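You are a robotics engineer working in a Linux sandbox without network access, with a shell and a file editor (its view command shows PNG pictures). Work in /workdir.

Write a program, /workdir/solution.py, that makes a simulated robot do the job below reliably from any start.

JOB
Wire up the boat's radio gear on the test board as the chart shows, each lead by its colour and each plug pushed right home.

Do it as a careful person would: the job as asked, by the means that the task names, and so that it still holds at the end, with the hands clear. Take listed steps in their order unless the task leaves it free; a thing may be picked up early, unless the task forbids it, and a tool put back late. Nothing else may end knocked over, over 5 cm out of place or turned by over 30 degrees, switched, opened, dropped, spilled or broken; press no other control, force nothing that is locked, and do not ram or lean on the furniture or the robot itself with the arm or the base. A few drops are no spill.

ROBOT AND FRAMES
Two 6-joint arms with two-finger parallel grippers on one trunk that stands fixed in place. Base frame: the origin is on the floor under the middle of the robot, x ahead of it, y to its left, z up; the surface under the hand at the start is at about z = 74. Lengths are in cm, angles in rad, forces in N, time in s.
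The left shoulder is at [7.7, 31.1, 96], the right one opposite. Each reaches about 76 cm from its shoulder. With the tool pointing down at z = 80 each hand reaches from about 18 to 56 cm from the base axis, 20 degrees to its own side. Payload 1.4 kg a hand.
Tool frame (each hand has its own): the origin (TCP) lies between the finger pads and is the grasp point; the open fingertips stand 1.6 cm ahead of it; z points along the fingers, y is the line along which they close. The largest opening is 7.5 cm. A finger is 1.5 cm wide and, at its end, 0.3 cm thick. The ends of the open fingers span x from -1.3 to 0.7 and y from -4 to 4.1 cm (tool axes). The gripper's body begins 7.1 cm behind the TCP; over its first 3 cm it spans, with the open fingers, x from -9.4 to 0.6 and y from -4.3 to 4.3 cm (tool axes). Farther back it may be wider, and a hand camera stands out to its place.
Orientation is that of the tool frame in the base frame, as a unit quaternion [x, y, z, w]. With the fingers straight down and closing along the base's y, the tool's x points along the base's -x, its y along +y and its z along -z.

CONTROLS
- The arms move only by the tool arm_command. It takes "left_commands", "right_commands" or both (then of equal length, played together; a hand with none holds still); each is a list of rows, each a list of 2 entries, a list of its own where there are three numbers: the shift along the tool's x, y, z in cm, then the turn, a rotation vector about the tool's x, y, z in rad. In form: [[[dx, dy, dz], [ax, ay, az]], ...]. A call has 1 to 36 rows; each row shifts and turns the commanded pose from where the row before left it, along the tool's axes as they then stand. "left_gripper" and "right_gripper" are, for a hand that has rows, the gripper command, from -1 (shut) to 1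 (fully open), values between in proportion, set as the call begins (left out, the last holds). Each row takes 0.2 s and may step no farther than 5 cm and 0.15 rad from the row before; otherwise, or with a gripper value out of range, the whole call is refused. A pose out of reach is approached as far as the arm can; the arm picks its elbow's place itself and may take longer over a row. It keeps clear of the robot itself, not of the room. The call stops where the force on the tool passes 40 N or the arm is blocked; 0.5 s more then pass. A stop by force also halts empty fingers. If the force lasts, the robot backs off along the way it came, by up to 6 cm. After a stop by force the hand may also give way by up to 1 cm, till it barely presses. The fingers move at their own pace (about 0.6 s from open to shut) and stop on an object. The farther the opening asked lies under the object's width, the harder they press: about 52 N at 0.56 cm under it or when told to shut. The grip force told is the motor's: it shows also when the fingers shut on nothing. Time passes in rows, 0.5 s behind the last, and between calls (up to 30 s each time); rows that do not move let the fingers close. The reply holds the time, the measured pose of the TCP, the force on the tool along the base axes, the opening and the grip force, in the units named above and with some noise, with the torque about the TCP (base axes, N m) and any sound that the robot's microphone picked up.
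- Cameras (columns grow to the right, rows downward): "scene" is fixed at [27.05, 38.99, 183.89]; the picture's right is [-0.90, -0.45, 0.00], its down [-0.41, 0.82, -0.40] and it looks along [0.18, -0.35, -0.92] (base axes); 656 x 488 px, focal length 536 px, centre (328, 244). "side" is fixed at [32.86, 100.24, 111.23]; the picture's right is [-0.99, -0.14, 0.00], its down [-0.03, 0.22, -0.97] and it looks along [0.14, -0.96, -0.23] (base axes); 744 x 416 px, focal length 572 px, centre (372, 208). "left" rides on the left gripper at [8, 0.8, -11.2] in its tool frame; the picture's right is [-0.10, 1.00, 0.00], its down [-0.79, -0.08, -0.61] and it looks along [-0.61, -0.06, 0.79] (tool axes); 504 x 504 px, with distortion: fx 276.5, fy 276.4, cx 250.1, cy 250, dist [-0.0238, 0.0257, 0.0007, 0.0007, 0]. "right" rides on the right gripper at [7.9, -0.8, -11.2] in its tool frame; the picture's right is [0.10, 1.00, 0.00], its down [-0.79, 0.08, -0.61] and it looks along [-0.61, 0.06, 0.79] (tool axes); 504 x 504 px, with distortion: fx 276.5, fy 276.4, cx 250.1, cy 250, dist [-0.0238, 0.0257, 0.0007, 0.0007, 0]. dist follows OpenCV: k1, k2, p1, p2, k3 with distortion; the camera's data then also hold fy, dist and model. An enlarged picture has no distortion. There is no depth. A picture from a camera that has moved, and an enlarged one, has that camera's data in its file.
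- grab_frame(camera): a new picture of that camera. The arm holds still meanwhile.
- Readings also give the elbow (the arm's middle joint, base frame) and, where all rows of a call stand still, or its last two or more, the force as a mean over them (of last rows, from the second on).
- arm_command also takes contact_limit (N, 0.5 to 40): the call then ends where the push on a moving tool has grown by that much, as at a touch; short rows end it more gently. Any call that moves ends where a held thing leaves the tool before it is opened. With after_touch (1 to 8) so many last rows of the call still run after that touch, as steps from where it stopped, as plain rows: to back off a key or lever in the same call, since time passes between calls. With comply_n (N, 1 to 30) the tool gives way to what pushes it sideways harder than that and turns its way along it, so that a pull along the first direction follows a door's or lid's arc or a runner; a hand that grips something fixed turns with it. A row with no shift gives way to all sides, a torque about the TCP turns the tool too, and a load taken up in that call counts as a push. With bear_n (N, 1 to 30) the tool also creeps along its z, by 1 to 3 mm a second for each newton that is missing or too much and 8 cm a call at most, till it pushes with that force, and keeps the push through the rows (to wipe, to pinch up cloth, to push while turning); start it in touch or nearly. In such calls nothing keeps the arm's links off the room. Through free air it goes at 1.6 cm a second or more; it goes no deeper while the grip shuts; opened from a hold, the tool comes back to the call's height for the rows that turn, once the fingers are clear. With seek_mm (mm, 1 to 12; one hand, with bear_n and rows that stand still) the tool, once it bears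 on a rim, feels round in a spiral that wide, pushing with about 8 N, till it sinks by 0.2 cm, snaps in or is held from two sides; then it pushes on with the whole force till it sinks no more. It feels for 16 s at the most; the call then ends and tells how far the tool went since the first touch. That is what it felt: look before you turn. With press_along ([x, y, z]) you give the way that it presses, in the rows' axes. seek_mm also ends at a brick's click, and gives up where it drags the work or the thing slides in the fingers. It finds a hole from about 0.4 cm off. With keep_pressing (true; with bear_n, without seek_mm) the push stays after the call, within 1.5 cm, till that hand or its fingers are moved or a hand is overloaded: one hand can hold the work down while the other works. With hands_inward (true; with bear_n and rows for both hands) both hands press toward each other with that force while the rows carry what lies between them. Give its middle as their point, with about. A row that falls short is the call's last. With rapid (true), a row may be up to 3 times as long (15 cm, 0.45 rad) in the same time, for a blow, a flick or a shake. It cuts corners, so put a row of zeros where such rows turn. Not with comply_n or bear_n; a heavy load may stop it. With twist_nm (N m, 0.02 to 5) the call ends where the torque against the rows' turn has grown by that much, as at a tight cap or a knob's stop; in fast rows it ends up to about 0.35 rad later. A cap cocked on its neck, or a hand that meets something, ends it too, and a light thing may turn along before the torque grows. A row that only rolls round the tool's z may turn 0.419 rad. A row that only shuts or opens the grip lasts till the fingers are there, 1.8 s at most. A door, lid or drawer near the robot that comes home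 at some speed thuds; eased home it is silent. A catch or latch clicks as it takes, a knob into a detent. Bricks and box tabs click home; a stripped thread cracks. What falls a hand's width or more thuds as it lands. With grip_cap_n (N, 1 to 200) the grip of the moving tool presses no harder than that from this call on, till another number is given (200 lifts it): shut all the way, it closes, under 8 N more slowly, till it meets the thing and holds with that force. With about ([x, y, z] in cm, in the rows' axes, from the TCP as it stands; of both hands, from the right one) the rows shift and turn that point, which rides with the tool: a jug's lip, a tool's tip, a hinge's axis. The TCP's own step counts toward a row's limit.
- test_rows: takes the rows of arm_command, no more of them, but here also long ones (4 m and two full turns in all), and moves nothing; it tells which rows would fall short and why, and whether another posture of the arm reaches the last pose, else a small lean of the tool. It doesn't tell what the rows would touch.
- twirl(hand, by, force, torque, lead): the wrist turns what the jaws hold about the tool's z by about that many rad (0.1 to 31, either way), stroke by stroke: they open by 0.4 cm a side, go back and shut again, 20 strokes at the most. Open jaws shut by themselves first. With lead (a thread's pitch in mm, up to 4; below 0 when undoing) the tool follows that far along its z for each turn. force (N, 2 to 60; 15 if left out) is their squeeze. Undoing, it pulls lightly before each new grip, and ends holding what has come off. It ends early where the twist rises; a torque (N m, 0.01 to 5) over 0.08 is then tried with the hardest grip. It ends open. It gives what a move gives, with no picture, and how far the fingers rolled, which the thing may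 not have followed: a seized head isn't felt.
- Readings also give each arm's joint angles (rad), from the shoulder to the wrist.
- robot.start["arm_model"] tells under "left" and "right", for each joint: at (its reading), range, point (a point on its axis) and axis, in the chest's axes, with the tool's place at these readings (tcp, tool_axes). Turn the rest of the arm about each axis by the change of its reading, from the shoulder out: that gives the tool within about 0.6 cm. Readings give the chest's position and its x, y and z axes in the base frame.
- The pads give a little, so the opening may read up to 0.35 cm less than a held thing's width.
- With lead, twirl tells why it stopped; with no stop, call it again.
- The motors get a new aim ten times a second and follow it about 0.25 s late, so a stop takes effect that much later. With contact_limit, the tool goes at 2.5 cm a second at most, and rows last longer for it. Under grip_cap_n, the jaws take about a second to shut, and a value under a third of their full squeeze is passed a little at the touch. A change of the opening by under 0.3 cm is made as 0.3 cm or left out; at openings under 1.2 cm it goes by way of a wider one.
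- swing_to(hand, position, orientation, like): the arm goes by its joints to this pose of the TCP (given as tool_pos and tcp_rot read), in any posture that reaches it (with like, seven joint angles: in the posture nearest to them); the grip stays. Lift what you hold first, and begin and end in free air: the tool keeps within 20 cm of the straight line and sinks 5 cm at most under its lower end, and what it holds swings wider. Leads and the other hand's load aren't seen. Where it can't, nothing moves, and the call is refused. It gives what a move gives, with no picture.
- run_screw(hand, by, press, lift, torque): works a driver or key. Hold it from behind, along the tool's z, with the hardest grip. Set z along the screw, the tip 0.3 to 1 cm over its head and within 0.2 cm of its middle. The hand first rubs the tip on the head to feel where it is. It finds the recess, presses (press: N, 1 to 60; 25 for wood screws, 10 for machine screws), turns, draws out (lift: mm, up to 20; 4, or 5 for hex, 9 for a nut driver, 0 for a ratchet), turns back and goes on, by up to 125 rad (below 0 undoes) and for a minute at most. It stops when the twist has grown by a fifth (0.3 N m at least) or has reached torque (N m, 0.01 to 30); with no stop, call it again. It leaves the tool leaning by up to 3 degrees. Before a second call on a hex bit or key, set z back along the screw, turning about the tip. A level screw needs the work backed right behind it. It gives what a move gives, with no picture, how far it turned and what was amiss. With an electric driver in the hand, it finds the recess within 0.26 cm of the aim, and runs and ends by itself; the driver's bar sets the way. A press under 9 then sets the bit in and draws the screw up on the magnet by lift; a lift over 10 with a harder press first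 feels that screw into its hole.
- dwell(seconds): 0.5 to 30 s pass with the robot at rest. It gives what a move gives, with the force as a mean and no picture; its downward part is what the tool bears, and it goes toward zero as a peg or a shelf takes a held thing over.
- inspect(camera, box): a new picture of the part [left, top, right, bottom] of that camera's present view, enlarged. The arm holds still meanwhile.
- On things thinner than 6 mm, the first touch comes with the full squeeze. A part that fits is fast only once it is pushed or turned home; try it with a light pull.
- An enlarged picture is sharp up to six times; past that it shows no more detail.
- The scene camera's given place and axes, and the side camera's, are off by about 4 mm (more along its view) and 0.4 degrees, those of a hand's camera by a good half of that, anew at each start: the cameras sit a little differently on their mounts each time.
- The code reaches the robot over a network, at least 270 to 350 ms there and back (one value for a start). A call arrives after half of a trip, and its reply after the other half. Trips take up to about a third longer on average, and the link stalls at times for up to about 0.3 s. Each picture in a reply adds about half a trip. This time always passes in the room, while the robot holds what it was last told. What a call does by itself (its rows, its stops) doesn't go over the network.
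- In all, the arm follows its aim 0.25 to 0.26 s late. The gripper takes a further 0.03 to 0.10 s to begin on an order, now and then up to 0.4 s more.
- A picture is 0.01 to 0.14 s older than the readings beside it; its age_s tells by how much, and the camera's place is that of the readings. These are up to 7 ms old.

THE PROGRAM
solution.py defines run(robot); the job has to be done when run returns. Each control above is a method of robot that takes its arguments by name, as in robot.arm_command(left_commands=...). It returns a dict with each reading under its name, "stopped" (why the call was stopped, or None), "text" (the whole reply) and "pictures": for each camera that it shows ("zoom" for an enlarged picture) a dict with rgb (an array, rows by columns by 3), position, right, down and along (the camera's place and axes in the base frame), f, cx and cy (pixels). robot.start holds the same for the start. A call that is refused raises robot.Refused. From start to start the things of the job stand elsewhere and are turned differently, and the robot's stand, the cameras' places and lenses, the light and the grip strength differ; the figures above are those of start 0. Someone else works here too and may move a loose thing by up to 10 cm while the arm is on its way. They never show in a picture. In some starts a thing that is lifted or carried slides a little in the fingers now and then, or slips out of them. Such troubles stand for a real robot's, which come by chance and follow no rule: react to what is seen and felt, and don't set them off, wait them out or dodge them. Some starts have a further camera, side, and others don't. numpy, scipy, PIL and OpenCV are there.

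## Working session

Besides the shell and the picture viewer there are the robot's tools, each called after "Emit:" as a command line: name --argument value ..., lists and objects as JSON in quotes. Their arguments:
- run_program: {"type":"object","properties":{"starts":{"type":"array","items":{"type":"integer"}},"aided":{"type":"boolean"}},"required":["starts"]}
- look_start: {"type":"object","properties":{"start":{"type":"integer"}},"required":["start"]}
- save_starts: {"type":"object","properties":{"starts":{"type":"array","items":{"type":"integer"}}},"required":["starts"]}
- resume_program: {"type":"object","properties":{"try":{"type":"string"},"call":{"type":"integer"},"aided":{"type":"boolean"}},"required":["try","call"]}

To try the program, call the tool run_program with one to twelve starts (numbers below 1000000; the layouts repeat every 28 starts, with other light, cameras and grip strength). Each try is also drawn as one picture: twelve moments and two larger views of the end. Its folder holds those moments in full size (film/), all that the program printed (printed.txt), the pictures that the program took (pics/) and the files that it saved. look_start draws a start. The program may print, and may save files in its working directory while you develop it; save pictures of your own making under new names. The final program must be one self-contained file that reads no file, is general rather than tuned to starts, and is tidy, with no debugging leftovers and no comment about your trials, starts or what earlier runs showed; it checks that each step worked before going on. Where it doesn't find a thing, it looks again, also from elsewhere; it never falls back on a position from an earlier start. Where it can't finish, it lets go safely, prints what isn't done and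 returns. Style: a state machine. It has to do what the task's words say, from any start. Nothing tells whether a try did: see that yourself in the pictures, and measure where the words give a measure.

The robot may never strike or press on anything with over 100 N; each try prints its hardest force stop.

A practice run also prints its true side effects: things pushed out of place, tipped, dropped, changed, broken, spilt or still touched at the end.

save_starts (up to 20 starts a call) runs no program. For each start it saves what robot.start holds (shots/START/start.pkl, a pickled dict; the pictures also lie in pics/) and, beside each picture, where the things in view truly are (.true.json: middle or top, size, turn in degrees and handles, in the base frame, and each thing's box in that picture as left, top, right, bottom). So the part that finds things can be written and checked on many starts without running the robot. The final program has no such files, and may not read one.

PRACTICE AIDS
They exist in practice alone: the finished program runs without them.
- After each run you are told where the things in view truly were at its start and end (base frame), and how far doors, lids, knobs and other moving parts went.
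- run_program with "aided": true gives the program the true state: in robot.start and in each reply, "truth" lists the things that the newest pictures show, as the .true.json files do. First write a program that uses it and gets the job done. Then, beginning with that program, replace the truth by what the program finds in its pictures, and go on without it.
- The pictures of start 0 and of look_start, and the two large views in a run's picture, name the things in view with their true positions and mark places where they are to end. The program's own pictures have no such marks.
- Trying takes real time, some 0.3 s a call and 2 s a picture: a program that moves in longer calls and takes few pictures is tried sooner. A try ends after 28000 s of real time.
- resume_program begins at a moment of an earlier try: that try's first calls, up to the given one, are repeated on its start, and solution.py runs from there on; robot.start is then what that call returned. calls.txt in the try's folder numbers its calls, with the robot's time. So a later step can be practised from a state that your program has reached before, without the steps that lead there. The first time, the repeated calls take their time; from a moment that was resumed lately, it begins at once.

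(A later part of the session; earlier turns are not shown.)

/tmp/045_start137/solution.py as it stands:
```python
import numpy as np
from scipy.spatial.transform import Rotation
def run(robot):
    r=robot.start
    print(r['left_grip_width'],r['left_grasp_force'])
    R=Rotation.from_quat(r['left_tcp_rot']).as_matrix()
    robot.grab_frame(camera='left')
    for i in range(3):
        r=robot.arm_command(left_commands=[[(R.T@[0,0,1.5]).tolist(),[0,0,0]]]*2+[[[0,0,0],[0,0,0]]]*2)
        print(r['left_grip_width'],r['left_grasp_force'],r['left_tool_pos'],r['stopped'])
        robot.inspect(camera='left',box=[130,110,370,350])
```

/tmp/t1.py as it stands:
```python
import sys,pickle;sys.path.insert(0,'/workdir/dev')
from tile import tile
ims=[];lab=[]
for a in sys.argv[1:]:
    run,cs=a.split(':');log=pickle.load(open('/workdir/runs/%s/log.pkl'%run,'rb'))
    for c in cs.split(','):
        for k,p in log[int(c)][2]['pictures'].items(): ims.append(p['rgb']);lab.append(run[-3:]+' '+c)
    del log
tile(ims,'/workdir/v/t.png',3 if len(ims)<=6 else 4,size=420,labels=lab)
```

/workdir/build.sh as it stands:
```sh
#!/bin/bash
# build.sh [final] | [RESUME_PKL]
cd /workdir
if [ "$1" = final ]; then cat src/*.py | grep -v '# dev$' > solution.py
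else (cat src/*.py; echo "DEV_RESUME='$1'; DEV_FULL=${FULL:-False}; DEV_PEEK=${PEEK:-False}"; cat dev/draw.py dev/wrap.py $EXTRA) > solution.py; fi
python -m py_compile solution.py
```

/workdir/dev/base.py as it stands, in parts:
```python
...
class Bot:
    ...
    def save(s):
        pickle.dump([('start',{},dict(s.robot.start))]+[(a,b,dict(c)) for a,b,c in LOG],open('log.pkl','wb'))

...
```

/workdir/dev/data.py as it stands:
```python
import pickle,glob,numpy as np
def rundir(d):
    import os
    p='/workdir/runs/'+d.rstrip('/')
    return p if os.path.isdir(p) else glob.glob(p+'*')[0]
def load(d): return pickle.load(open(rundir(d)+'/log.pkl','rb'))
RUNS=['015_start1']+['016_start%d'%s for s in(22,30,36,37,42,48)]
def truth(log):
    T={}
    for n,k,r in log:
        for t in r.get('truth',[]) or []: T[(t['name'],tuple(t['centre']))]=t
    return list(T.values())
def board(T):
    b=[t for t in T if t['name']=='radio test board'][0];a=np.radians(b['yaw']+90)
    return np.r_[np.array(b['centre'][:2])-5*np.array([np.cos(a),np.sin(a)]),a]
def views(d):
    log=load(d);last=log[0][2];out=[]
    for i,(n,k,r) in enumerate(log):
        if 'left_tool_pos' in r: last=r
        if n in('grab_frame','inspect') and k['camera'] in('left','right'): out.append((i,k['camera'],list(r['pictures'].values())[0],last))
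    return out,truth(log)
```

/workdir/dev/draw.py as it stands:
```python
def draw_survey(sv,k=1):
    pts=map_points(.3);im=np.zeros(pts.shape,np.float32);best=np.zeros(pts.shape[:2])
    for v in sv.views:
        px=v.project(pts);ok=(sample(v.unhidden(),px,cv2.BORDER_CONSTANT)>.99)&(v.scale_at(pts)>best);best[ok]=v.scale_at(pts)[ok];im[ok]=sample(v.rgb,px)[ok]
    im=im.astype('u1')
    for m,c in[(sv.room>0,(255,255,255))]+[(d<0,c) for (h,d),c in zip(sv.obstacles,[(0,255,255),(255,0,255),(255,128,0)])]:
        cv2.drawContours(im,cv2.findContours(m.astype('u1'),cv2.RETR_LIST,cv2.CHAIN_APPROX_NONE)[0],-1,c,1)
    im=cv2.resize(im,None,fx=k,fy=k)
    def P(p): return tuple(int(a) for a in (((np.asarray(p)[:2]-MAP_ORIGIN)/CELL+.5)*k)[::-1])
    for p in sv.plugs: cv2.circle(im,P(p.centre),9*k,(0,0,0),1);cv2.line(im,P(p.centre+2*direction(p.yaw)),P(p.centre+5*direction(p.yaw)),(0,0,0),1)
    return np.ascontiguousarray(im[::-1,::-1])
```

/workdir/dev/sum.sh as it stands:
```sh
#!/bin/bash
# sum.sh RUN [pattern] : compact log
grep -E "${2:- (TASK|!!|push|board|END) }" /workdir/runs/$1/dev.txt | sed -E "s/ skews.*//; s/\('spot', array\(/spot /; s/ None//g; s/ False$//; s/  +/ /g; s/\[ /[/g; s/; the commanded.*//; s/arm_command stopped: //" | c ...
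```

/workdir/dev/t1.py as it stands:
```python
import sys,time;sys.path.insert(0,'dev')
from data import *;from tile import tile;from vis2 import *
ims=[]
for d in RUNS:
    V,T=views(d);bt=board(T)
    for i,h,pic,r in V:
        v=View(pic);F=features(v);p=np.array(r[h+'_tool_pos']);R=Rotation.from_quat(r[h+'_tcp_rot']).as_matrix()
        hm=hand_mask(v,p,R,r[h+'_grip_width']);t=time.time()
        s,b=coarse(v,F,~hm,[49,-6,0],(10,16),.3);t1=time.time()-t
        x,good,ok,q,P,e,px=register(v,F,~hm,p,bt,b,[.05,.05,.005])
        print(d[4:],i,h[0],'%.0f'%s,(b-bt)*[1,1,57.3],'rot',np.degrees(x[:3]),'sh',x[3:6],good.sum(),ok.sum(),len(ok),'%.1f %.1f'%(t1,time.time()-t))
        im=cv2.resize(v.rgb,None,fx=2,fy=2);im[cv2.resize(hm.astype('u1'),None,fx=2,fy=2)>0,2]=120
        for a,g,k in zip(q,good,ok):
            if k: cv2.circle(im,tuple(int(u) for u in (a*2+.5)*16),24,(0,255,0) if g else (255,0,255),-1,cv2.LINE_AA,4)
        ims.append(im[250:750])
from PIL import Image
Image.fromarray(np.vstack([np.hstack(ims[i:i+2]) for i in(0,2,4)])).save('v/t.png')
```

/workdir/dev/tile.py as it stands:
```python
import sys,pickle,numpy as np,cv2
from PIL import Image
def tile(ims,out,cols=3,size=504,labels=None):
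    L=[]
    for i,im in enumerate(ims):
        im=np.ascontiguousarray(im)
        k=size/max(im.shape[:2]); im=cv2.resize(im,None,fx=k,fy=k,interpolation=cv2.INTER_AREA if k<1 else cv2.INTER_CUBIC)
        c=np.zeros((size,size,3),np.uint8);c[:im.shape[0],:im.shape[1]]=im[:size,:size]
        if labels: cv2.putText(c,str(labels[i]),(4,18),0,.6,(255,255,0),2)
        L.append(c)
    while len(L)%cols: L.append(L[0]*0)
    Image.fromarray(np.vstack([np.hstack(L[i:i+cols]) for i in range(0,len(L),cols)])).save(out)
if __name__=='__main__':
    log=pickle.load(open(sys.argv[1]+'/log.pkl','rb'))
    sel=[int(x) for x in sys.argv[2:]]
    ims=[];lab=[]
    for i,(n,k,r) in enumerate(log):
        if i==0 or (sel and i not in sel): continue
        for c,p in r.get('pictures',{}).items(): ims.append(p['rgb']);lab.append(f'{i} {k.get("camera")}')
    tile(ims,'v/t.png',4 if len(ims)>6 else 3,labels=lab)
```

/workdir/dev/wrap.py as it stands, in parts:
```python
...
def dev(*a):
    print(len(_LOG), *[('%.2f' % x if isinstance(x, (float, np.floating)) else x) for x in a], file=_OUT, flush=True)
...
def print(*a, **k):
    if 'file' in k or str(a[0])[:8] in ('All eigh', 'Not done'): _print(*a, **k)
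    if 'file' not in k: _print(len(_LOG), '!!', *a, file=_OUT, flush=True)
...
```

```bash
cd /workdir && awk '$1>=190 && $1<=290' runs/055_start279/dev.txt | grep -E ' (push|holder|ring|hold|gate|STOPPED|board) ' | sed -E 's/  +/ /g' | cut -c1-190; awk '$1>=384 && $1<=396' runs/055_start279/dev.txt | grep -E ' (push|holder|ring|hold|gate|STOPPED|board) ' | sed -E 's/  +/ /g' | cut -c1-190; grep ' board ' runs/055_start279/dev.txt | cut -c1-40 | tr '\n' ';'
```

```text
190 hold [-0.07 0.27 0.05] [0.24 6.58] 0.81 1.08
193 holder [0.29 0.4 1.11] [2.8 5.9 7. ]
195 hold [-0.07 0.29 0.05] [0.08 7.1 ] 0.74 1.08
195 ring [ 0.02 0.63 -0.03] 0.46
197 hold [-0.12 0.25 0.07] [0.2 6.55] 0.79 1.08
197 ring [ 0.1 0.84 -0.05] 0.56
200 hold [-0.11 0.27 0.03] [0.12 6.28] 0.79 1.08
200 ring [ 0.14 1. -0.07] 0.49
202 push 15 [ 1.62 0.04 -0.15] [-0.29 -0.12 -0.16]
203 push 18 [ 1.7 0.07 -0.1 ] [-0.14 -0.22 -0.2 ]
204 push 21 [ 1.74 -0.01 -0.09] [-0.05 -0.12 -0.14]
205 push 24 [2.47 0.13 0.04] [ 0.06 -0.05 -0.17]
205 !! push_home: the board gives way
223 board [49.67 -4.9 ] -7.23 skews [-0.17 -0.14 -0.15 1.27 -0.69 -0.03] [ 0.06 0.18 0.16 -1.67 -0.55 -1.65]
233 hold [-0.05 0.27 0.04] [0.47 4.12] 0.74 1.10
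235 gate 0.65 [ 1. 1.11 -0.3 ] [-2.37 1.27 -4.5 ]
236 hold [-0.12 0.29 0.02] [0.01 4.38] 0.69 1.10
239 holder [0.13 0.34 1.08] [2.8 5.9 7. ]
241 hold [-0.08 0.26 0.06] [0.22 4.46] 0.74 1.10
241 ring [ 0.06 0.34 -0.05] 0.68
245 hold [-0.16 0.26 0.02] [0.24 4.05] 0.71 1.10
245 ring [ 0.06 0.43 -0.17] 0.12
252 push 15 [ 0.6 -0.08 -0. ] [-0.22 -0.24 -0.11]
253 push 18 [ 0.57 -0.19 -0.27] [-0.08 -0.17 -0.09]
254 push 21 [ 0.63 -0.21 -0.1 ] [ 0.09 -0.07 -0.11]
255 STOPPED arm_command stopped in row 20 (left hand): the arm was blocked; the commanded pose is now the measured one
256 push 24 [ 1.5 -0.14 0.97] [ 0.06 -0.09 -0.12]
258 hold [-0.14 0.27 0.03] [0.09 4.34] 0.81 1.10
258 ring [0.13 0.4 0.32] 0.44
260 hold [-0.1 0.29 0.05] [0.09 4.55] 0.76 1.10
260 ring [0.24 0.48 0.27] 0.47
263 hold [-0.15 0.26 0.03] [0.33 4.23] 0.69 1.10
263 ring [0.24 0.28 0.26] 0.14
268 push 15 [0.96 0.03 0.49] [ 0.05 -0.06 -0.15]
269 push 18 [ 1.04 -0.01 0.67] [ 0.13 -0.14 -0.14]
270 push 21 [ 1.23 -0.04 0.68] [ 0.1 -0.09 -0.14]
271 STOPPED arm_command stopped in row 20 (left hand): the arm was blocked; the commanded pose is now the measured one
272 push 24 [ 1.36 -0.05 0.91] [ 0.14 -0.12 -0.13]
274 hold [-0.14 0.28 0.06] [0.18 5.47] 0.76 1.10
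274 ring [0.3 0.38 0.23] 0.47
276 hold [-0.11 0.26 0.04] [0.12 5.58] 0.76 1.10
276 ring [0.4 0.51 0.24] 0.51
279 hold [-0.06 0.26 0.05] [0.25 5.67] 0.74 1.10
279 ring [0.44 0.74 0.21] 0.46
282 push 15 [0.84 0.18 0.44] [ 0.09 -0.02 -0.12]
283 push 18 [1.05 0.18 0.39] [ 0.11 -0.03 -0.12]
284 push 21 [0.96 0.19 0.19] [ 0.09 -0. -0.12]
285 STOPPED arm_command stopped in row 20 (left hand): the arm was blocked; the commanded pose is now the measured one
286 push 24 [1.11 0.22 0.67] [ 0.08 0.02 -0.11]
287 STOPPED arm_command stopped in row 14 (left hand): the arm was blocked; the commanded pose is now the measured one
288 push 27 [1.02 0.25 0.44] [ 0.2 -0.06 -0.14]
290 hold [-0.24 0.27 0.07] [-0.13 8.74] 0.76 1.10
290 ring [0.53 0.46 0.24] 0.46
386 holder [ 0.13 0.27 -0.24] [2.8 5.9 7. ]
388 hold [0.12 0.28 0.14] [-0.02 -0.44] 0.81 1.08
388 ring [ 0.05 0.32 -0.05] 0.72
391 hold [0.09 0.3 0.13] [-0.27 -0.77] 0.81 1.08
391 ring [ 0.04 0.39 -0.11] 0.32
395 push 15 [ 1.29 -0.02 0.18] snap [ 0.39 0.43 -0.21]
5 board [49.46 -5.01] -7.15 skews [-0.1 ;30 board [49.33 -4.89] -6.41 skews [-0.1;106 board [49.49 -4.76] -5.65 skews [-0.;141 board [49.23 -4.75] -6.09 skews [-0.;176 board [49.35 -4.81] -6.51 skews [-0.;205 !! push_home: the board gives way;223 board [49.67 -4.9 ] -7.23 skews [-0.;320 !! push_home: the board gives way;338 board [50.42 -4.92] -8.76 skews [-0.;370 board [50.25 -4.87] -8.10 skews [-0.;404 board [50.18 -4.88] -8.14 skews [-0.;439 board [50.29 -4.97] -8.58 skews [-0.;474 board [50.27 -4.79] -8.09 skews [-0.;515 board [50.14 -4.67] -7.77 skews [-0.;548 board [50.06 -4.8 ] -8.09 skews [-0.;580 board [50.23 -4.82] -8.27 skews [-0.;
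```

```bash
cd /workdir && python /tmp/t1.py 055_start279:196,198,201,246,249,262,388,391 2>&1 | tail -2; sed -n '190,204p;244,256p' runs/055_start279/calls.txt | awk '{printf "%s %s;",$1,$4}'
```

```text
190 inspect;191 swing_to;192 arm_command;193 arm_command;194 arm_command;195 inspect;196 arm_command;197 inspect;198 arm_command;199 arm_command;200 inspect;201 arm_command;202 arm_command;203 arm_command;204 arm_command;244 arm_command;245 inspect;246 arm_command;247 arm_command;248 arm_command;249 arm_command;250 arm_command;251 arm_command;252 arm_command;253 arm_command;254 arm_command;255 arm_command;256 arm_command;
```

```bash
cd /workdir && ./build.sh && rm -f /tmp/hc_*.pkl && cp -r src /tmp/src_056
```

```text
(no output)
```

Emit:
run_program --starts '[389,279,417,435,447,442,426,434,416,436,411,421]'

```text
start 389: the program ran to its end; ended at 1223 s after 564 calls; force stops 1, the hardest at 40 N; side effects: none; picture: runs/056_start389/film.png
truly, at the start (base frame, cm): green lead middle [61.5, 25.1, 74.3]; green plug middle [43.2, 25.1, 74.6], turned 90.0 degrees; green plug middle [79.8, 25.2, 74.6], turned -90.0 degrees; blue lead middle [38.9, -11.1, 74.2]; blue plug middle [35.1, 6.8, 74.6], turned 12.0 degrees; blue plug middle [42.7, -29.0, 74.6], turned -168.0 degrees; yellow lead middle [34.5, 6.7, 74.2]; yellow plug middle [35.0, 27.3, 74.6], turned -1.0 degrees; yellow plug middle [34.2, -13.9, 74.6], turned 179.0 degrees; red lead middle [51.1, -34.9, 74.2]; red plug middle [33.1, -32.4, 74.6], turned 82.0 degrees; red plug middle [68.9, -37.5, 74.6], turned -98.0 degrees; radio test board middle [54.4, 0.7, 80.4], turned -91.0 degrees; scrap tray middle [33.5, 41.0, 75.4], turned -90.0 degrees
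truly, at the end (base frame, cm): green lead middle [42.6, 18.5, 76.1]; green plug middle [50.8, 18.4, 77.7], turned -94.0 degrees; green plug middle [51.2, 24.5, 77.7], turned -92.0 degrees; blue lead middle [40.5, 11.6, 75.9]; blue plug middle [50.5, 13.4, 77.7], turned -94.0 degrees; blue plug middle [50.0, 7.2, 77.7], turned -94.0 degrees; yellow lead middle [39.3, -8.7, 75.8]; yellow plug middle [49.4, 2.2, 77.7], turned -94.0 degrees; yellow plug middle [47.8, -21.2, 77.7], turned -94.0 degrees; red lead middle [39.5, -5.5, 75.8]; red plug middle [49.1, -2.8, 77.7], turned -94.0 degrees; red plug middle [48.5, -11.6, 77.7], turned -93.0 degrees; scrap tray middle [33.5, 41.0, 75.4], turned -90.0 degrees; motor clamp middle [31.8, 57.0, 74.5], turned -95.0 degrees; thumb nut middle [37.3, 57.0, 74.8], turned 0.0 degrees; launch hull middle [47.0, 55.0, 79.0], turned -90.0 degrees
All eight plugs are home.

start 279: the program ran to its end; ended at 841 s after 395 calls; force stops 1, the hardest at 40 N; side effects: none; picture: runs/056_start279/film.png
truly, at the start (base frame, cm): green lead middle [50.1, 22.7, 74.2]; green plug middle [31.8, 21.9, 74.6], turned 93.0 degrees; green plug middle [68.3, 23.5, 74.6], turned -87.0 degrees; blue lead middle [39.0, -12.0, 74.2]; blue plug middle [35.4, 6.0, 74.6], turned 13.0 degrees; blue plug middle [42.3, -30.0, 74.6], turned -169.0 degrees; yellow lead middle [35.8, -4.1, 74.2]; yellow plug middle [38.5, 16.2, 74.6], turned -8.0 degrees; yellow plug middle [33.1, -24.5, 74.6], turned 172.0 degrees; red lead middle [49.1, -34.2, 74.2]; red plug middle [31.1, -33.1, 74.6], turned 86.0 degrees; red plug middle [67.2, -35.4, 74.6], turned -94.0 degrees; radio test board middle [53.8, -5.5, 80.2], turned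 -96.0 degrees; scrap tray middle [33.5, 36.0, 75.4], turned -90.0 degrees
truly, at the end (base frame, cm): green lead middle [40.1, 17.2, 76.0]; green plug middle [49.4, 12.0, 77.7], turned -95.0 degrees; green plug middle [50.0, 18.2, 77.7], turned -96.0 degrees; blue lead middle [40.6, 7.8, 76.0]; blue plug middle [48.3, 0.9, 77.7], turned -96.0 degrees; blue plug middle [48.9, 7.0, 77.7], turned -95.0 degrees; yellow lead middle [37.2, -14.6, 75.8]; yellow plug middle [47.6, -4.1, 77.7], turned -95.0 degrees; yellow plug middle [45.3, -27.5, 77.7], turned -95.0 degrees; red lead middle [37.5, -11.8, 75.9]; red plug middle [47.1, -9.1, 77.7], turned -97.0 degrees; red plug middle [46.3, -17.8, 77.7], turned -96.0 degrees; scrap tray middle [33.5, 36.0, 75.4], turned -90.0 degrees; motor clamp middle [31.8, 52.0, 74.5], turned -95.0 degrees; thumb nut middle [37.3, 52.0, 74.8], turned 0.0 degrees; launch hull middle [47.0, 50.0, 79.0], turned -90.0 degrees
All eight plugs are home.

start 417: the program ran to its end; ended at 780 s after 393 calls; force stops 0; side effects: none; picture: runs/056_start417/film.png
truly, at the start (base frame, cm): green lead middle [61.5, 25.1, 74.3]; green plug middle [43.2, 25.1, 74.6], turned 90.0 degrees; green plug middle [79.8, 25.2, 74.6], turned -90.0 degrees; blue lead middle [38.9, -11.1, 74.2]; blue plug middle [35.1, 6.8, 74.6], turned 12.0 degrees; blue plug middle [42.7, -29.0, 74.6], turned -168.0 degrees; yellow lead middle [34.5, 6.7, 74.2]; yellow plug middle [35.0, 27.3, 74.6], turned -1.0 degrees; yellow plug middle [34.2, -13.9, 74.6], turned 179.0 degrees; red lead middle [51.1, -34.9, 74.2]; red plug middle [33.1, -32.4, 74.6], turned 82.0 degrees; red plug middle [68.9, -37.5, 74.6], turned -98.0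 degrees; radio test board middle [54.4, 0.7, 80.4], turned -91.0 degrees; scrap tray middle [33.5, 41.0, 75.4], turned -90.0 degrees
truly, at the end (base frame, cm): green lead middle [40.4, 19.2, 76.2]; green plug middle [48.9, 18.3, 77.7], turned -92.0 degrees; green plug middle [49.1, 24.5, 77.7], turned 84.0 degrees; blue lead middle [39.7, 12.3, 76.1]; blue plug middle [48.7, 7.2, 77.7], turned -92.0 degrees; blue plug middle [48.8, 13.3, 77.7], turned -91.0 degrees; yellow lead middle [38.8, -9.2, 75.7]; yellow plug middle [48.3, 2.1, 77.7], turned -90.0 degrees; yellow plug middle [47.7, -21.4, 77.7], turned -90.0 degrees; red lead middle [38.7, -6.3, 75.9]; red plug middle [48.2, -2.9, 77.7], turned -93.0 degrees; red plug middle [48.0, -11.7, 77.7], turned -90.0 degrees; scrap tray middle [33.5, 41.0, 75.4], turned -90.0 degrees; motor clamp middle [31.8, 57.0, 74.5], turned -95.0 degrees; thumb nut middle [37.3, 57.0, 74.8], turned 0.0 degrees; launch hull middle [47.0, 55.0, 79.0], turned -90.0 degrees
All eight plugs are home.

start 435: the program ran to its end; ended at 825 s after 395 calls; force stops 2, the hardest at 40 N; side effects: none; picture: runs/056_start435/film.png
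truly, at the start (base frame, cm): green lead middle [48.6, 36.3, 74.2]; green plug middle [30.3, 37.3, 74.6], turned 87.0 degrees; green plug middle [66.9, 35.2, 74.6], turned -93.0 degrees; blue lead middle [39.0, -1.9, 74.2]; blue plug middle [35.9, 16.1, 74.6], turned 10.0 degrees; blue plug middle [42.2, -20.0, 74.6], turned -170.0 degrees; yellow lead middle [28.8, -0.8, 74.2]; yellow plug middle [29.8, 19.8, 74.6], turned -3.0 degrees; yellow plug middle [27.9, -21.3, 74.6], turned 177.0 degrees; red lead middle [51.0, -30.7, 74.2]; red plug middle [33.1, -28.5, 74.6], turned 83.0 degrees; red plug middle [68.9, -33.1, 74.6], turned -97.0 degrees; radio test board middle [53.5, 1.9, 80.2], turned -96.0 degrees; scrap tray middle [33.5, 46.0, 75.4], turned -90.0 degrees
truly, at the end (base frame, cm): green lead middle [39.8, 23.9, 76.3]; green plug middle [49.2, 19.5, 77.7], turned 84.0 degrees; green plug middle [49.9, 25.6, 77.7], turned 85.0 degrees; blue lead middle [39.7, 14.6, 76.2]; blue plug middle [48.1, 8.3, 77.7], turned -96.0 degrees; blue plug middle [48.7, 14.5, 77.7], turned -96.0 degrees; yellow lead middle [36.9, -7.1, 75.7]; yellow plug middle [47.3, 3.4, 77.7], turned -96.0 degrees; yellow plug middle [44.8, -20.0, 77.7], turned -96.0 degrees; red lead middle [36.8, -6.1, 76.2]; red plug middle [46.8, -1.6, 77.7], turned 83.0 degrees; red plug middle [45.9, -10.4, 77.7], turned 85.0 degrees; scrap tray middle [33.5, 46.0, 75.4], turned -90.0 degrees; motor clamp middle [31.8, 62.0, 74.5], turned -95.0 degrees; launch hull middle [47.0, 60.0, 79.0], turned -90.0 degrees; thumb nut middle [37.3, 62.0, 74.8], turned 0.0 degrees
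All eight plugs are home.

start 447: the program ran to its end; ended at 850 s after 406 calls; force stops 0; side effects: none; picture: runs/056_start447/film.png
truly, at the start (base frame, cm): green lead middle [50.1, 22.7, 74.2]; green plug middle [31.8, 21.9, 74.6], turned 93.0 degrees; green plug middle [68.3, 23.5, 74.6], turned -87.0 degrees; blue lead middle [39.0, -12.0, 74.2]; blue plug middle [35.4, 6.0, 74.6], turned 13.0 degrees; blue plug middle [42.3, -30.0, 74.6], turned -169.0 degrees; yellow lead middle [35.8, -4.1, 74.2]; yellow plug middle [38.5, 16.2, 74.6], turned -8.0 degrees; yellow plug middle [33.1, -24.5, 74.6], turned 172.0 degrees; red lead middle [49.1, -34.2, 74.2]; red plug middle [31.1, -33.1, 74.6], turned 86.0 degrees; red plug middle [67.2, -35.4, 74.6], turned -94.0 degrees; radio test board middle [53.8, -5.5, 80.2], turned -96.0 degrees; scrap tray middle [33.5, 36.0, 75.4], turned -90.0 degrees
truly, at the end (base frame, cm): green lead middle [40.0, 17.2, 76.0]; green plug middle [49.4, 12.0, 77.7], turned -95.0 degrees; green plug middle [50.0, 18.2, 77.7], turned -96.0 degrees; blue lead middle [40.7, 7.9, 76.0]; blue plug middle [48.3, 0.9, 77.7], turned -96.0 degrees; blue plug middle [48.9, 7.0, 77.7], turned -95.0 degrees; yellow lead middle [37.2, -14.6, 75.7]; yellow plug middle [47.6, -4.1, 77.7], turned -95.0 degrees; yellow plug middle [45.3, -27.5, 77.7], turned -95.0 degrees; red lead middle [37.5, -11.8, 76.0]; red plug middle [47.1, -9.1, 77.7], turned -97.0 degrees; red plug middle [46.3, -17.9, 77.7], turned -94.0 degrees; scrap tray middle [33.5, 36.0, 75.4], turned -90.0 degrees; motor clamp middle [31.8, 52.0, 74.5], turned -95.0 degrees; thumb nut middle [37.3, 52.0, 74.8], turned 0.0 degrees;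 launch hull middle [47.0, 50.0, 79.0], turned -90.0 degrees
All eight plugs are home.

start 442: the program ran to its end; ended at 1022 s after 501 calls; force stops 0; side effects: none; picture: runs/056_start442/film.png
truly, at the start (base frame, cm): green lead middle [58.2, 15.9, 74.2]; green plug middle [40.0, 14.3, 74.6], turned 95.0 degrees; green plug middle [76.5, 17.5, 74.6], turned -85.0 degrees; blue lead middle [43.3, -10.0, 74.2]; blue plug middle [43.3, 8.3, 74.6], turned 0.0 degrees; blue plug middle [43.4, -28.3, 74.6], turned -180.0 degrees; yellow lead middle [34.0, -12.5, 74.2]; yellow plug middle [35.0, 8.1, 74.6], turned -3.0 degrees; yellow plug middle [33.1, -33.0, 74.6], turned 177.0 degrees; red lead middle [60.2, -37.9, 74.2]; red plug middle [42.1, -38.6, 74.6], turned 92.0 degrees; motor clamp middle [36.8, 47.0, 74.5], turned -95.0 degrees; scrap tray middle [38.5, 31.0, 75.4], turned -90.0 degrees; thumb nut middle [42.3, 47.0, 74.8], turned 0.0 degrees; launch hull middle [52.0, 45.0, 79.0], turned -90.0 degrees; new motor middle [39.4, 59.2, 75.1], turned -86.0 degrees
truly, at the end (base frame, cm): green lead middle [44.1, 9.2, 76.0]; green plug middle [52.4, 7.0, 77.7], turned -99.0 degrees; green plug middle [53.4, 13.2, 77.7], turned -98.0 degrees; blue lead middle [43.4, 3.4, 76.3]; blue plug middle [50.7, -4.0, 77.7], turned -99.0 degrees; blue plug middle [51.6, 2.1, 77.7], turned -99.0 degrees; yellow lead middle [38.8, -18.8, 75.7]; yellow plug middle [49.7, -8.9, 77.7], turned -98.0 degrees; yellow plug middle [46.0, -32.2, 77.7], turned -99.0 degrees; red lead middle [39.2, -15.9, 75.9]; red plug middle [48.9, -13.9, 77.7], turned -100.0 degrees; red plug middle [47.5, -22.6, 77.7], turned -98.0 degrees; scrap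 tray middle [38.5, 31.0, 75.4], turned -90.0 degrees; motor clamp middle [36.8, 47.0, 74.5], turned -95.0 degrees; thumb nut middle [42.3, 47.0, 74.8], turned 0.0 degrees; launch hull middle [52.0, 45.0, 79.0], turned -90.0 degrees
All eight plugs are home.

start 426: the program ran to its end; ended at 965 s after 469 calls; force stops 0; side effects: none; picture: runs/056_start426/film.png
truly, at the start (base frame, cm): green lead middle [60.2, 14.7, 74.2]; green plug middle [42.0, 13.1, 74.6], turned 95.0 degrees; green plug middle [78.4, 16.3, 74.6], turned -85.0 degrees; blue lead middle [43.3, -22.0, 74.2]; blue plug middle [43.3, -3.7, 74.6], turned 0.0 degrees; blue plug middle [43.3, -40.3, 74.6], turned -180.0 degrees; yellow lead middle [39.2, -14.5, 74.2]; yellow plug middle [42.2, 5.8, 74.6], turned -8.0 degrees; yellow plug middle [36.4, -34.9, 74.6], turned 172.0 degrees; red lead middle [52.6, -47.6, 74.2]; red plug middle [34.9, -51.1, 74.6], turned 101.0 degrees; red plug middle [70.4, -44.3, 74.6], turned -79.0 degrees; motor clamp middle [36.8, 42.0, 74.5], turned -95.0 degrees; thumb nut middle [42.3, 42.0, 74.8], turned 0.0 degrees; scrap tray middle [38.5, 26.0, 75.4], turned -90.0 degrees; new motor middle [39.4, 54.2, 75.1], turned -86.0 degrees
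truly, at the end (base frame, cm): green lead middle [38.0, 4.4, 76.0]; green plug middle [48.3, 1.6, 77.7], turned -80.0 degrees; green plug middle [47.3, 7.8, 77.7], turned -81.0 degrees; blue lead middle [43.2, -9.7, 76.9]; blue plug middle [50.1, -9.4, 77.7], turned -81.0 degrees; blue plug middle [49.1, -3.3, 77.7], turned -81.0 degrees; yellow lead middle [43.5, -26.7, 75.7]; yellow plug middle [50.7, -14.4, 77.7], turned -81.0 degrees; yellow plug middle [54.6, -37.6, 77.7], turned -81.0 degrees; red lead middle [42.9, -24.6, 75.9]; red plug middle [51.6, -19.3, 77.7], turned -81.0 degrees; red plug middle [53.0, -28.0, 77.7], turned -80.0 degrees; motor clamp middle [36.8, 42.0, 74.5], turned -95.0 degrees; scrap tray middle [38.5, 26.0, 75.4], turned -90.0 degrees; thumb nut middle [42.3, 42.0, 74.8], turned 0.0 degrees; launch hull middle [52.0, 40.0, 79.0], turned -90.0 degrees
All eight plugs are home.

start 434: the program ran to its end; ended at 1015 s after 472 calls; force stops 0; side effects: none; picture: runs/056_start434/film.png
truly, at the start (base frame, cm): green lead middle [55.0, 13.8, 74.2]; green plug middle [36.7, 13.8, 74.6], turned 90.0 degrees; green plug middle [73.3, 13.7, 74.6], turned -90.0 degrees; blue lead middle [42.5, -11.9, 74.2]; blue plug middle [42.8, 6.4, 74.6], turned -1.0 degrees; blue plug middle [42.3, -30.2, 74.6], turned 179.0 degrees; yellow lead middle [37.9, -20.8, 74.2]; yellow plug middle [39.7, -0.4, 74.6], turned -5.0 degrees; yellow plug middle [36.1, -41.3, 74.6], turned 175.0 degrees; red lead middle [58.9, -49.9, 74.2]; red plug middle [41.4, -54.4, 74.6], turned 104.0 degrees; red plug middle [76.4, -45.6, 74.6], turned -76.0 degrees; motor clamp middle [36.8, 42.0, 74.5], turned -95.0 degrees;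 thumb nut middle [42.3, 42.0, 74.8], turned 0.0 degrees; scrap tray middle [38.5, 26.0, 75.4], turned -90.0 degrees; new motor middle [39.4, 54.2, 75.1], turned -86.0 degrees
truly, at the end (base frame, cm): green lead middle [43.6, 7.5, 75.8]; green plug middle [52.5, 4.0, 77.7], turned -101.0 degrees; green plug middle [53.7, 10.1, 77.7], turned -101.0 degrees; blue lead middle [43.2, 0.4, 76.0]; blue plug middle [50.5, -7.0, 77.7], turned -101.0 degrees; blue plug middle [51.6, -0.9, 77.7], turned -100.0 degrees; yellow lead middle [38.2, -21.3, 75.7]; yellow plug middle [49.3, -11.9, 77.7], turned -100.0 degrees; yellow plug middle [45.1, -35.0, 77.7], turned -100.0 degrees; red lead middle [38.2, -20.5, 76.2]; red plug middle [48.5, -16.8, 77.7], turned 81.0 degrees; red plug middle [46.9, -25.5, 77.7], turned 80.0 degrees; motor clamp middle [36.8, 42.0, 74.5], turned -95.0 degrees; scrap tray middle [38.5, 26.0, 75.4], turned -90.0 degrees; thumb nut middle [42.3, 42.0, 74.8], turned 0.0 degrees; launch hull middle [52.0, 40.0, 79.0], turned -90.0 degrees
All eight plugs are home.

start 416: the program ran to its end; ended at 847 s after 427 calls; force stops 0; side effects: none; picture: runs/056_start416/film.png
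truly, at the start (base frame, cm): green lead middle [56.6, 29.0, 74.2]; green plug middle [38.5, 31.7, 74.6], turned 81.0 degrees; green plug middle [74.7, 26.2, 74.6], turned -99.0 degrees; blue lead middle [41.6, 3.8, 74.2]; blue plug middle [42.0, 22.1, 74.6], turned -1.0 degrees; blue plug middle [41.3, -14.5, 74.6], turned 179.0 degrees; yellow lead middle [37.2, 1.3, 74.2]; yellow plug middle [36.5, 21.8, 74.6], turned 2.0 degrees; yellow plug middle [38.0, -19.3, 74.6], turned -178.0 degrees; red lead middle [56.7, -29.4, 74.3]; red plug middle [38.6, -28.2, 74.6], turned 87.0 degrees; radio test board middle [52.1, -2.9, 80.2], turned -87.0 degrees; scrap tray middle [38.5, 41.0, 75.4], turned -90.0 degrees
truly, at the end (base frame, cm): green lead middle [35.2, 16.3, 75.8]; green plug middle [45.2, 13.8, 77.7], turned -87.0 degrees; green plug middle [44.9, 20.0, 77.7], turned -88.0 degrees; blue lead middle [37.0, 2.6, 75.9]; blue plug middle [45.7, 2.6, 77.7], turned -87.0 degrees; blue plug middle [45.4, 8.8, 77.7], turned -87.0 degrees; yellow lead middle [37.0, -14.3, 75.9]; yellow plug middle [45.7, -2.4, 77.7], turned -86.0 degrees; yellow plug middle [46.9, -25.8, 77.7], turned -88.0 degrees; red lead middle [36.7, -12.1, 76.2]; red plug middle [46.0, -7.4, 77.7], turned 90.0 degrees; red plug middle [46.3, -16.2, 77.8], turned -68.0 degrees; scrap tray middle [38.5, 41.0, 75.4], turned -90.0 degrees; motor clamp middle [36.8, 57.0, 74.5], turned -95.0 degrees; thumb nut middle [42.3, 57.0, 74.8], turned 0.0 degrees; launch hull middle [52.0, 55.0, 79.0], turned -90.0 degrees
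All eight plugs are home.

start 436: the program ran to its end; ended at 872 s after 430 calls; force stops 0; side effects: none; picture: runs/056_start436/film.png
truly, at the start (base frame, cm): green lead middle [59.1, 26.1, 74.2]; green plug middle [40.8, 25.7, 74.6], turned 91.0 degrees; green plug middle [77.3, 26.3, 74.6], turned -89.0 degrees; blue lead middle [41.8, 0.1, 74.2]; blue plug middle [42.7, 18.4, 74.6], turned -3.0 degrees; blue plug middle [41.0, -18.1, 74.6], turned 177.0 degrees; yellow lead middle [36.2, -3.3, 74.2]; yellow plug middle [38.8, 17.1, 74.6], turned -7.0 degrees; yellow plug middle [33.8, -23.7, 74.6], turned 173.0 degrees; red lead middle [55.2, -28.1, 74.2]; red plug middle [37.4, -30.7, 74.6], turned 97.0 degrees; radio test board middle [53.5, -1.6, 80.4], turned -96.0 degrees; scrap tray middle [38.5, 41.0, 75.4], turned -90.0 degrees
truly, at the end (base frame, cm): green lead middle [43.3, 17.6, 76.1]; green plug middle [51.4, 16.4, 77.7], turned -104.0 degrees; green plug middle [52.7, 22.5, 77.7], turned -102.0 degrees; blue lead middle [40.2, 10.7, 76.0]; blue plug middle [50.4, 11.5, 77.7], turned -102.0 degrees; blue plug middle [49.1, 5.4, 77.7], turned -101.0 degrees; yellow lead middle [36.4, -8.9, 75.9]; yellow plug middle [47.9, 0.5, 77.7], turned -101.0 degrees; yellow plug middle [43.1, -22.5, 77.7], turned -101.0 degrees; red lead middle [36.6, -9.0, 76.4]; red plug middle [46.9, -4.4, 77.7], turned 71.0 degrees; red plug middle [45.1, -13.0, 77.8], turned 82.0 degrees; scrap tray middle [38.5, 41.0, 75.4], turned -90.0 degrees; motor clamp middle [36.8, 57.0, 74.5], turned -95.0 degrees; thumb nut middle [42.3, 57.0, 74.8], turned 0.0 degrees; launch hull middle [52.0, 55.0, 79.0], turned -90.0 degrees
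All eight plugs are home.

start 411: the program ran to its end; ended at 792 s after 411 calls; force stops 0; side effects: none; picture: runs/056_start411/film.png
truly, at the start (base frame, cm): green lead middle [61.1, 26.9, 74.2]; green plug middle [42.8, 27.4, 74.6], turned 89.0 degrees; green plug middle [79.4, 26.5, 74.6], turned -91.0 degrees; blue lead middle [42.9, -1.3, 74.2]; blue plug middle [43.2, 17.0, 74.6], turned -1.0 degrees; blue plug middle [42.7, -19.6, 74.6], turned 179.0 degrees; yellow lead middle [33.8, -8.7, 74.2]; yellow plug middle [34.9, 11.8, 74.6], turned -3.0 degrees; yellow plug middle [32.7, -29.3, 74.6], turned 177.0 degrees; red lead middle [61.3, -36.2, 74.2]; red plug middle [43.3, -35.4, 74.6], turned 87.0 degrees; red plug middle [79.4, -37.0, 74.6], turned -93.0 degrees; motor clamp middle [36.8, 52.0, 74.5], turned -95.0 degrees; scrap tray middle [38.5, 36.0, 75.4], turned -90.0 degrees; thumb nut middle [42.3, 52.0, 74.8], turned 0.0 degrees; radio test board middle [54.4, -4.1, 80.2], turned -90.0 degrees
truly, at the end (base frame, cm): green lead middle [38.4, 16.8, 76.0]; green plug middle [48.1, 12.9, 77.7], turned -90.0 degrees; green plug middle [48.4, 19.2, 77.7], turned -91.0 degrees; blue lead middle [40.2, 8.0, 76.1]; blue plug middle [48.3, 1.8, 77.7], turned -91.0 degrees; blue plug middle [48.4, 8.0, 77.7], turned -90.0 degrees; yellow lead middle [38.7, -14.7, 75.9]; yellow plug middle [48.1, -3.3, 77.7], turned -90.0 degrees; yellow plug middle [48.0, -26.8, 77.7], turned -90.0 degrees; red lead middle [38.8, -11.8, 76.0]; red plug middle [48.1, -8.3, 77.8], turned -91.0 degrees; red plug middle [48.0, -17.1, 77.7], turned -89.0 degrees; scrap tray middle [38.5, 36.0, 75.4], turned -90.0 degrees; motor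 clamp middle [36.8, 52.0, 74.5], turned -95.0 degrees; thumb nut middle [42.3, 52.0, 74.8], turned 0.0 degrees; launch hull middle [52.0, 50.0, 79.0], turned -90.0 degrees
All eight plugs are home.

start 421: the program ran to its end; ended at 1068 s after 464 calls; force stops 0; side effects: none; picture: runs/056_start421/film.png
truly, at the start (base frame, cm): green lead middle [54.3, 30.2, 74.2]; green plug middle [36.1, 32.0, 74.6], turned 84.0 degrees; green plug middle [72.5, 28.3, 74.6], turned -96.0 degrees; blue lead middle [44.1, 5.5, 74.2]; blue plug middle [43.3, 23.7, 74.6], turned 3.0 degrees; blue plug middle [45.0, -12.8, 74.6], turned -177.0 degrees; yellow lead middle [40.7, -0.3, 74.2]; yellow plug middle [37.6, 20.1, 74.6], turned 9.0 degrees; yellow plug middle [44.0, -20.6, 74.6], turned -171.0 degrees; red lead middle [53.8, -35.3, 74.2]; red plug middle [35.8, -33.1, 74.6], turned 83.0 degrees; red plug middle [71.7, -37.7, 74.6], turned -97.0 degrees; radio test board middle [58.0, -2.5, 80.2], turned -81.0 degrees; scrap tray middle [38.5, 41.0, 75.4], turned -90.0 degrees
truly, at the end (base frame, cm): green lead middle [39.1, 14.7, 76.0]; green plug middle [49.2, 13.3, 77.7], turned -81.0 degrees; green plug middle [48.2, 19.4, 77.7], turned -80.0 degrees; blue lead middle [41.1, 5.4, 75.9]; blue plug middle [50.0, 8.4, 77.7], turned -81.0 degrees; blue plug middle [51.1, 2.2, 77.7], turned -80.0 degrees; yellow lead middle [44.5, -16.1, 76.2]; yellow plug middle [51.7, -2.7, 77.6], turned -73.0 degrees; yellow plug middle [55.6, -25.9, 77.7], turned -80.0 degrees; red lead middle [44.0, -14.2, 76.1]; red plug middle [52.5, -7.6, 77.7], turned 98.0 degrees; red plug middle [54.0, -16.4, 77.7], turned 100.0 degrees; scrap tray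 middle [38.5, 41.0, 75.4], turned -90.0 degrees; motor clamp middle [36.8, 57.0, 74.5], turned -95.0 degrees; thumb nut middle [42.3, 57.0, 74.8], turned 0.0 degrees; launch hull middle [52.0, 55.0, 79.0], turned -90.0 degrees
All eight plugs are home.
```

```bash
cd /workdir && python - <<'E'
import sys,glob;sys.path.insert(0,'dev')
from PIL import Image
import numpy as np
rows=[]
for r in('416','421','436'):
    f=sorted(glob.glob('runs/056_start%s/pics/*_right.png'%r))[-1];g=sorted(glob.glob('runs/056_start%s/pics/*_left.png'%r))[-1]
    rows.append(np.hstack([np.array(Image.open(x).convert('RGB').crop((60,60,460,260)).resize((760,380),Image.LANCZOS)) for x in(g,f)]))
Image.fromarray(np.vstack(rows)).save('v/t.png')
E
for r in 416 421 436; do grep -h ' seat ' runs/056_start$r/dev.txt | cut -d' ' -f3- | tr '\n' ';'; echo; done; for r in runs/056_*; do echo "$(basename $r) $(grep -c 'camera shift None' $r/dev.txt)/$(grep -c 'camera shift' $r/dev.txt) rounds $(grep -c '== choose' $r/dev.txt) $(grep '!!' $r/dev.txt | grep -v 'All eight' | cut -c1-70 | tr '\n' ';')"; done
```

```text
12.00 0.88 0.03;5.80 0.87 0.17;23.20 0.83 0.35;17.00 0.86 0.12;0.80 0.84 0.28;-22.65 0.91 0.35;-4.20 0.88 0.33;-13.05 0.88 0.14;
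12.00 0.93 0.01;23.20 0.86 0.25;17.00 0.82 0.06;5.80 0.87 0.11;-22.65 0.89 0.18;-4.20 0.83 0.27;-13.05 0.79 0.06;0.80 0.87 0.13;
12.00 0.91 0.03;23.20 0.83 0.24;17.00 0.89 0.07;5.80 0.89 0.09;0.80 0.88 0.16;-22.65 0.93 0.21;-4.20 0.82 0.24;-13.05 0.82 0.07;
056_start279 4/11 rounds 11 
056_start389 3/15 rounds 15 205 !! approach: the socket does not show;
056_start411 2/13 rounds 13 
056_start416 1/13 rounds 13 
056_start417 0/12 rounds 12 
056_start421 7/15 rounds 15 276 !! take: the fingers have not got it alone (opening 0.6 cm);291 !! take: the fingers have not got it alone (opening 0.45 cm);
056_start426 3/14 rounds 14 
056_start434 1/13 rounds 13 
056_start435 1/11 rounds 11 
056_start436 2/13 rounds 13 37 !! take: the plug does not show between the fingers;
056_start442 5/14 rounds 14 439 !! approach: the plug sits badly in the fingers;
056_start447 4/12 rounds 12 
```

View /workdir/v/t.png

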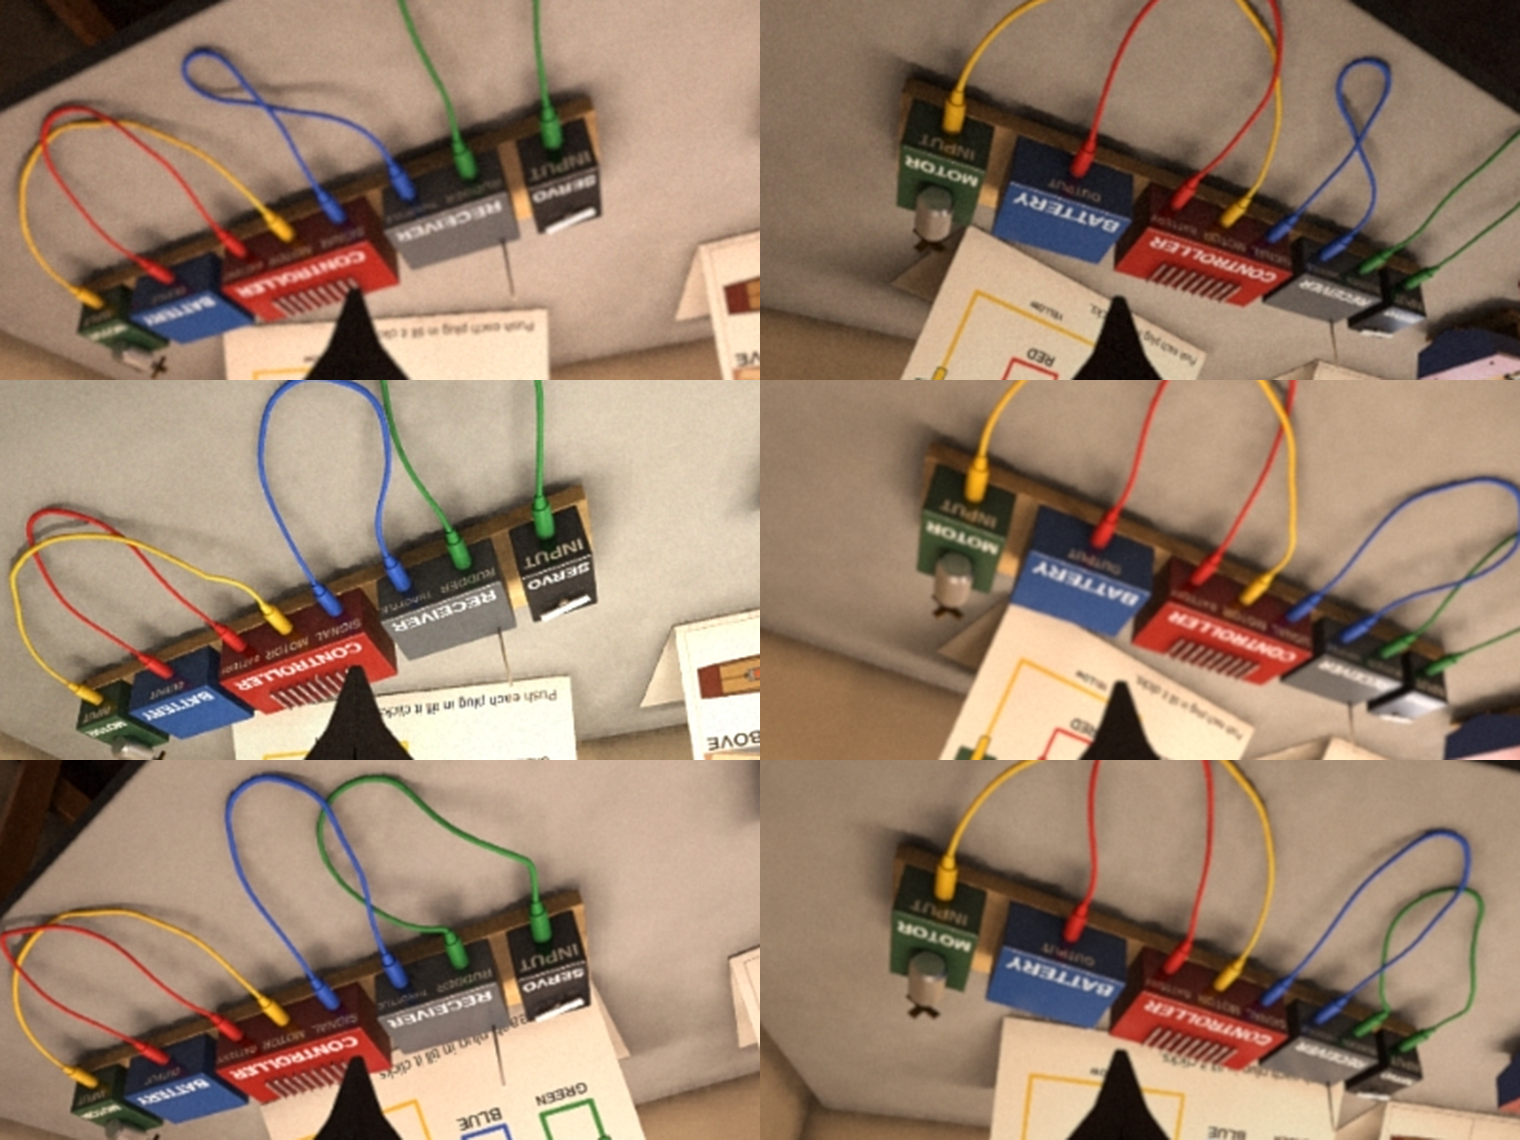

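```bash
cd /workdir && cat > /tmp/bd.py <<'E'
import glob,re,numpy as np,sys
out=[]
for d in sorted(glob.glob('/workdir/runs/05[14567-9]_start*')):
    try: L=[l for l in open(d+'/dev.txt') if re.match(r'\d+ board \[',l)]
    except: continue
    B=np.array([[float(x) for x in re.findall(r'-?\d+\.?\d*',l.split('board')[1].split('skews')[0])] for l in L])
    C=B[:,:2]+4.5*np.c_[np.cos(np.radians(B[:,2])),np.sin(np.radians(B[:,2]))]
    s=np.linalg.norm(C[-1]-C[0]);j=np.linalg.norm(np.diff(C,axis=0),axis=1)
    out.append((s,d[-12:],(C[-1]-C[0]).round(1),round(B[-1,2]-B[0,2],1),[(L[i+1].split()[0],round(j[i],1)) for i in np.flatnonzero(j>.7)]))
for o in sorted(out,key=lambda o:-o[0])[:10]: print('%.1f'%o[0],*o[1:])
print(np.percentile([o[0] for o in out],[50,75,90]))
E
python /tmp/bd.py; for r in 056_start389 056_start436; do W=140 bash dev/sum.sh $r ' (TASK|!!|END|STOPPED|heard) ' | head -16; done
```

```text
3.3 054_start232 [-3.3  0.6] 8.3 [('101', np.float64(1.5)), ('143', np.float64(1.1))]
3.0 051_start196 [-2.8 -0.9] 1.9 [('103', np.float64(2.9))]
2.9 051_start221 [2.8 0.8] -7.9 [('112', np.float64(3.8)), ('160', np.float64(2.9)), ('203', np.float64(1.0)), ('250', np.float64(1.0)), ('341', np.float64(1.0)), ('563', np.float64(0.9)), ('613', np.float64(2.2)), ('678', np.float64(0.8)), ('723', np.float64(2.1))]
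2.7 051_start212 [-2.7 -0. ] 0.6 [('96', np.float64(1.0)), ('183', np.float64(0.9))]
2.5 055_start260 [-2.5  0.2] 5.8 [('29', np.float64(0.8)), ('97', np.float64(1.1))]
2.4 056_start447 [1.3 2. ] 4.8 [('27', np.float64(2.8))]
2.3 051_start200 [-2.3 -0.1] -0.8 [('27', np.float64(0.8)), ('306', np.float64(1.2))]
2.1 055_start273 [-2.1  0.5] -0.9 [('336', np.float64(1.4))]
1.8 056_start442 [-1.8  0.5] 2.9 [('26', np.float64(1.3))]
1.7 055_start256 [-1.7  0.2] 0.6 [('28', np.float64(1.0)), ('239', np.float64(0.7))]
[0.77590007 1.46709884 2.45154766]
5 TASK yellow [-15. -14.4] -84.00 right [20. 0. 12.] False 3.20 cost 3.04 socket spot [-10.2, -41.4]), -84) ()
29 TASK green [-6.4 24.4] -180.00 left [20. 0. 0.] True 3.20 cost 4.54 socket spot [-21.4, -3.6]), -132) [[-3.0, 30.0, 26.0], [-28.0, 30.0, 
66 TASK green [-13.6 24.6] 12.00 left [35. 0. 0.] False 3.20 cost 0.24 socket 23.20 ()
89 heard snap
98 TASK green [-20.6 -2. ] -138.00 left [35. 0. 0.] False 3.20 cost 0.10 socket 17.00 ()
120 heard snap
129 TASK blue [-16. 0.6] 114.00 right [42. 0. 0.] False 3.20 cost 1.68 socket 5.80 ()
196 STOPPED arm_command stopped in row 12 (left hand): the force on the tool passed its limit at 40 N (the readings are from after the stop)
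205 !! approach: the socket does not show
208 TASK blue [-5.02 5.97] -0.00 right [42. 0. 0.] False 3.20 cost 0 socket spot [-6. , 4.8]), 60) ()
223 TASK blue [-4.8 5.4] 24.00 left [35. 0. 0.] False 3.20 cost 0.09 socket 12.00 ()
246 heard snap
255 TASK blue [-12. -14.] -60.00 left [35. 0. 0.] False 3.20 cost 0.15 socket 5.80 ()
280 heard snap
289 TASK yellow [-17.4 -3.8] 102.00 right [20. 0. 0.] False 3.20 cost 4.54 socket spot [-22.8, 6.2]), 108) ()
312 TASK yellow [-21.4 7. ] 108.00 right [35. 0. 0.] False 3.20 cost 0.58 socket 0.80 ()
5 TASK yellow [-12.2 -24. ] -90.00 right [20. 0. 12.] False 3.20 cost 4.53 socket spot [-8.8, -40. ]), -84) ()
26 TASK blue [-8. 18.6] 90.00 left [35. 0. -12.] False 3.20 cost 0.61 socket 12.00 ()
37 !! take: the plug does not show between the fingers
38 TASK blue [-11.02 18.04] 83.00 left [35. 0. 0.] False 3.20 cost 0 socket spot [-6. , 17.4]), 72) ()
50 TASK blue [-3.4 18.6] 60.00 left [42. -7. 0.] False 3.20 cost 1.09 socket 12.00 ()
83 heard snap
92 TASK green [-10.6 25.8] -174.00 left [20. 0. 0.] True 3.20 cost 5.03 socket spot [-7.4, -5. ]), -108) [[-3.0, 30.0, 26.0], [-28.0, 30.0, 
130 TASK green [-10.4 26.6] 36.00 left [35. 0. 0.] False 3.20 cost 0.33 socket 23.20 ()
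155 heard snap
164 TASK green [-7.2 -3.6] -96.00 left [35. 0. 12.] False 3.20 cost 0.37 socket 17.00 ()
191 heard snap
200 TASK blue [-7.2 -15.4] -66.00 left [35. 0. 0.] False 3.20 cost 0.09 socket 5.80 ()
223 heard snap
232 TASK yellow [-14.2 -0.8] 96.00 right [35. 0. 0.] False 3.20 cost 0.69 socket 0.80 ()
260 heard snap
269 TASK yellow [-10.6 -32.4] -72.00 right [35. 0. 0.] False 3.20 cost 0.43 socket -22.65 ()
```

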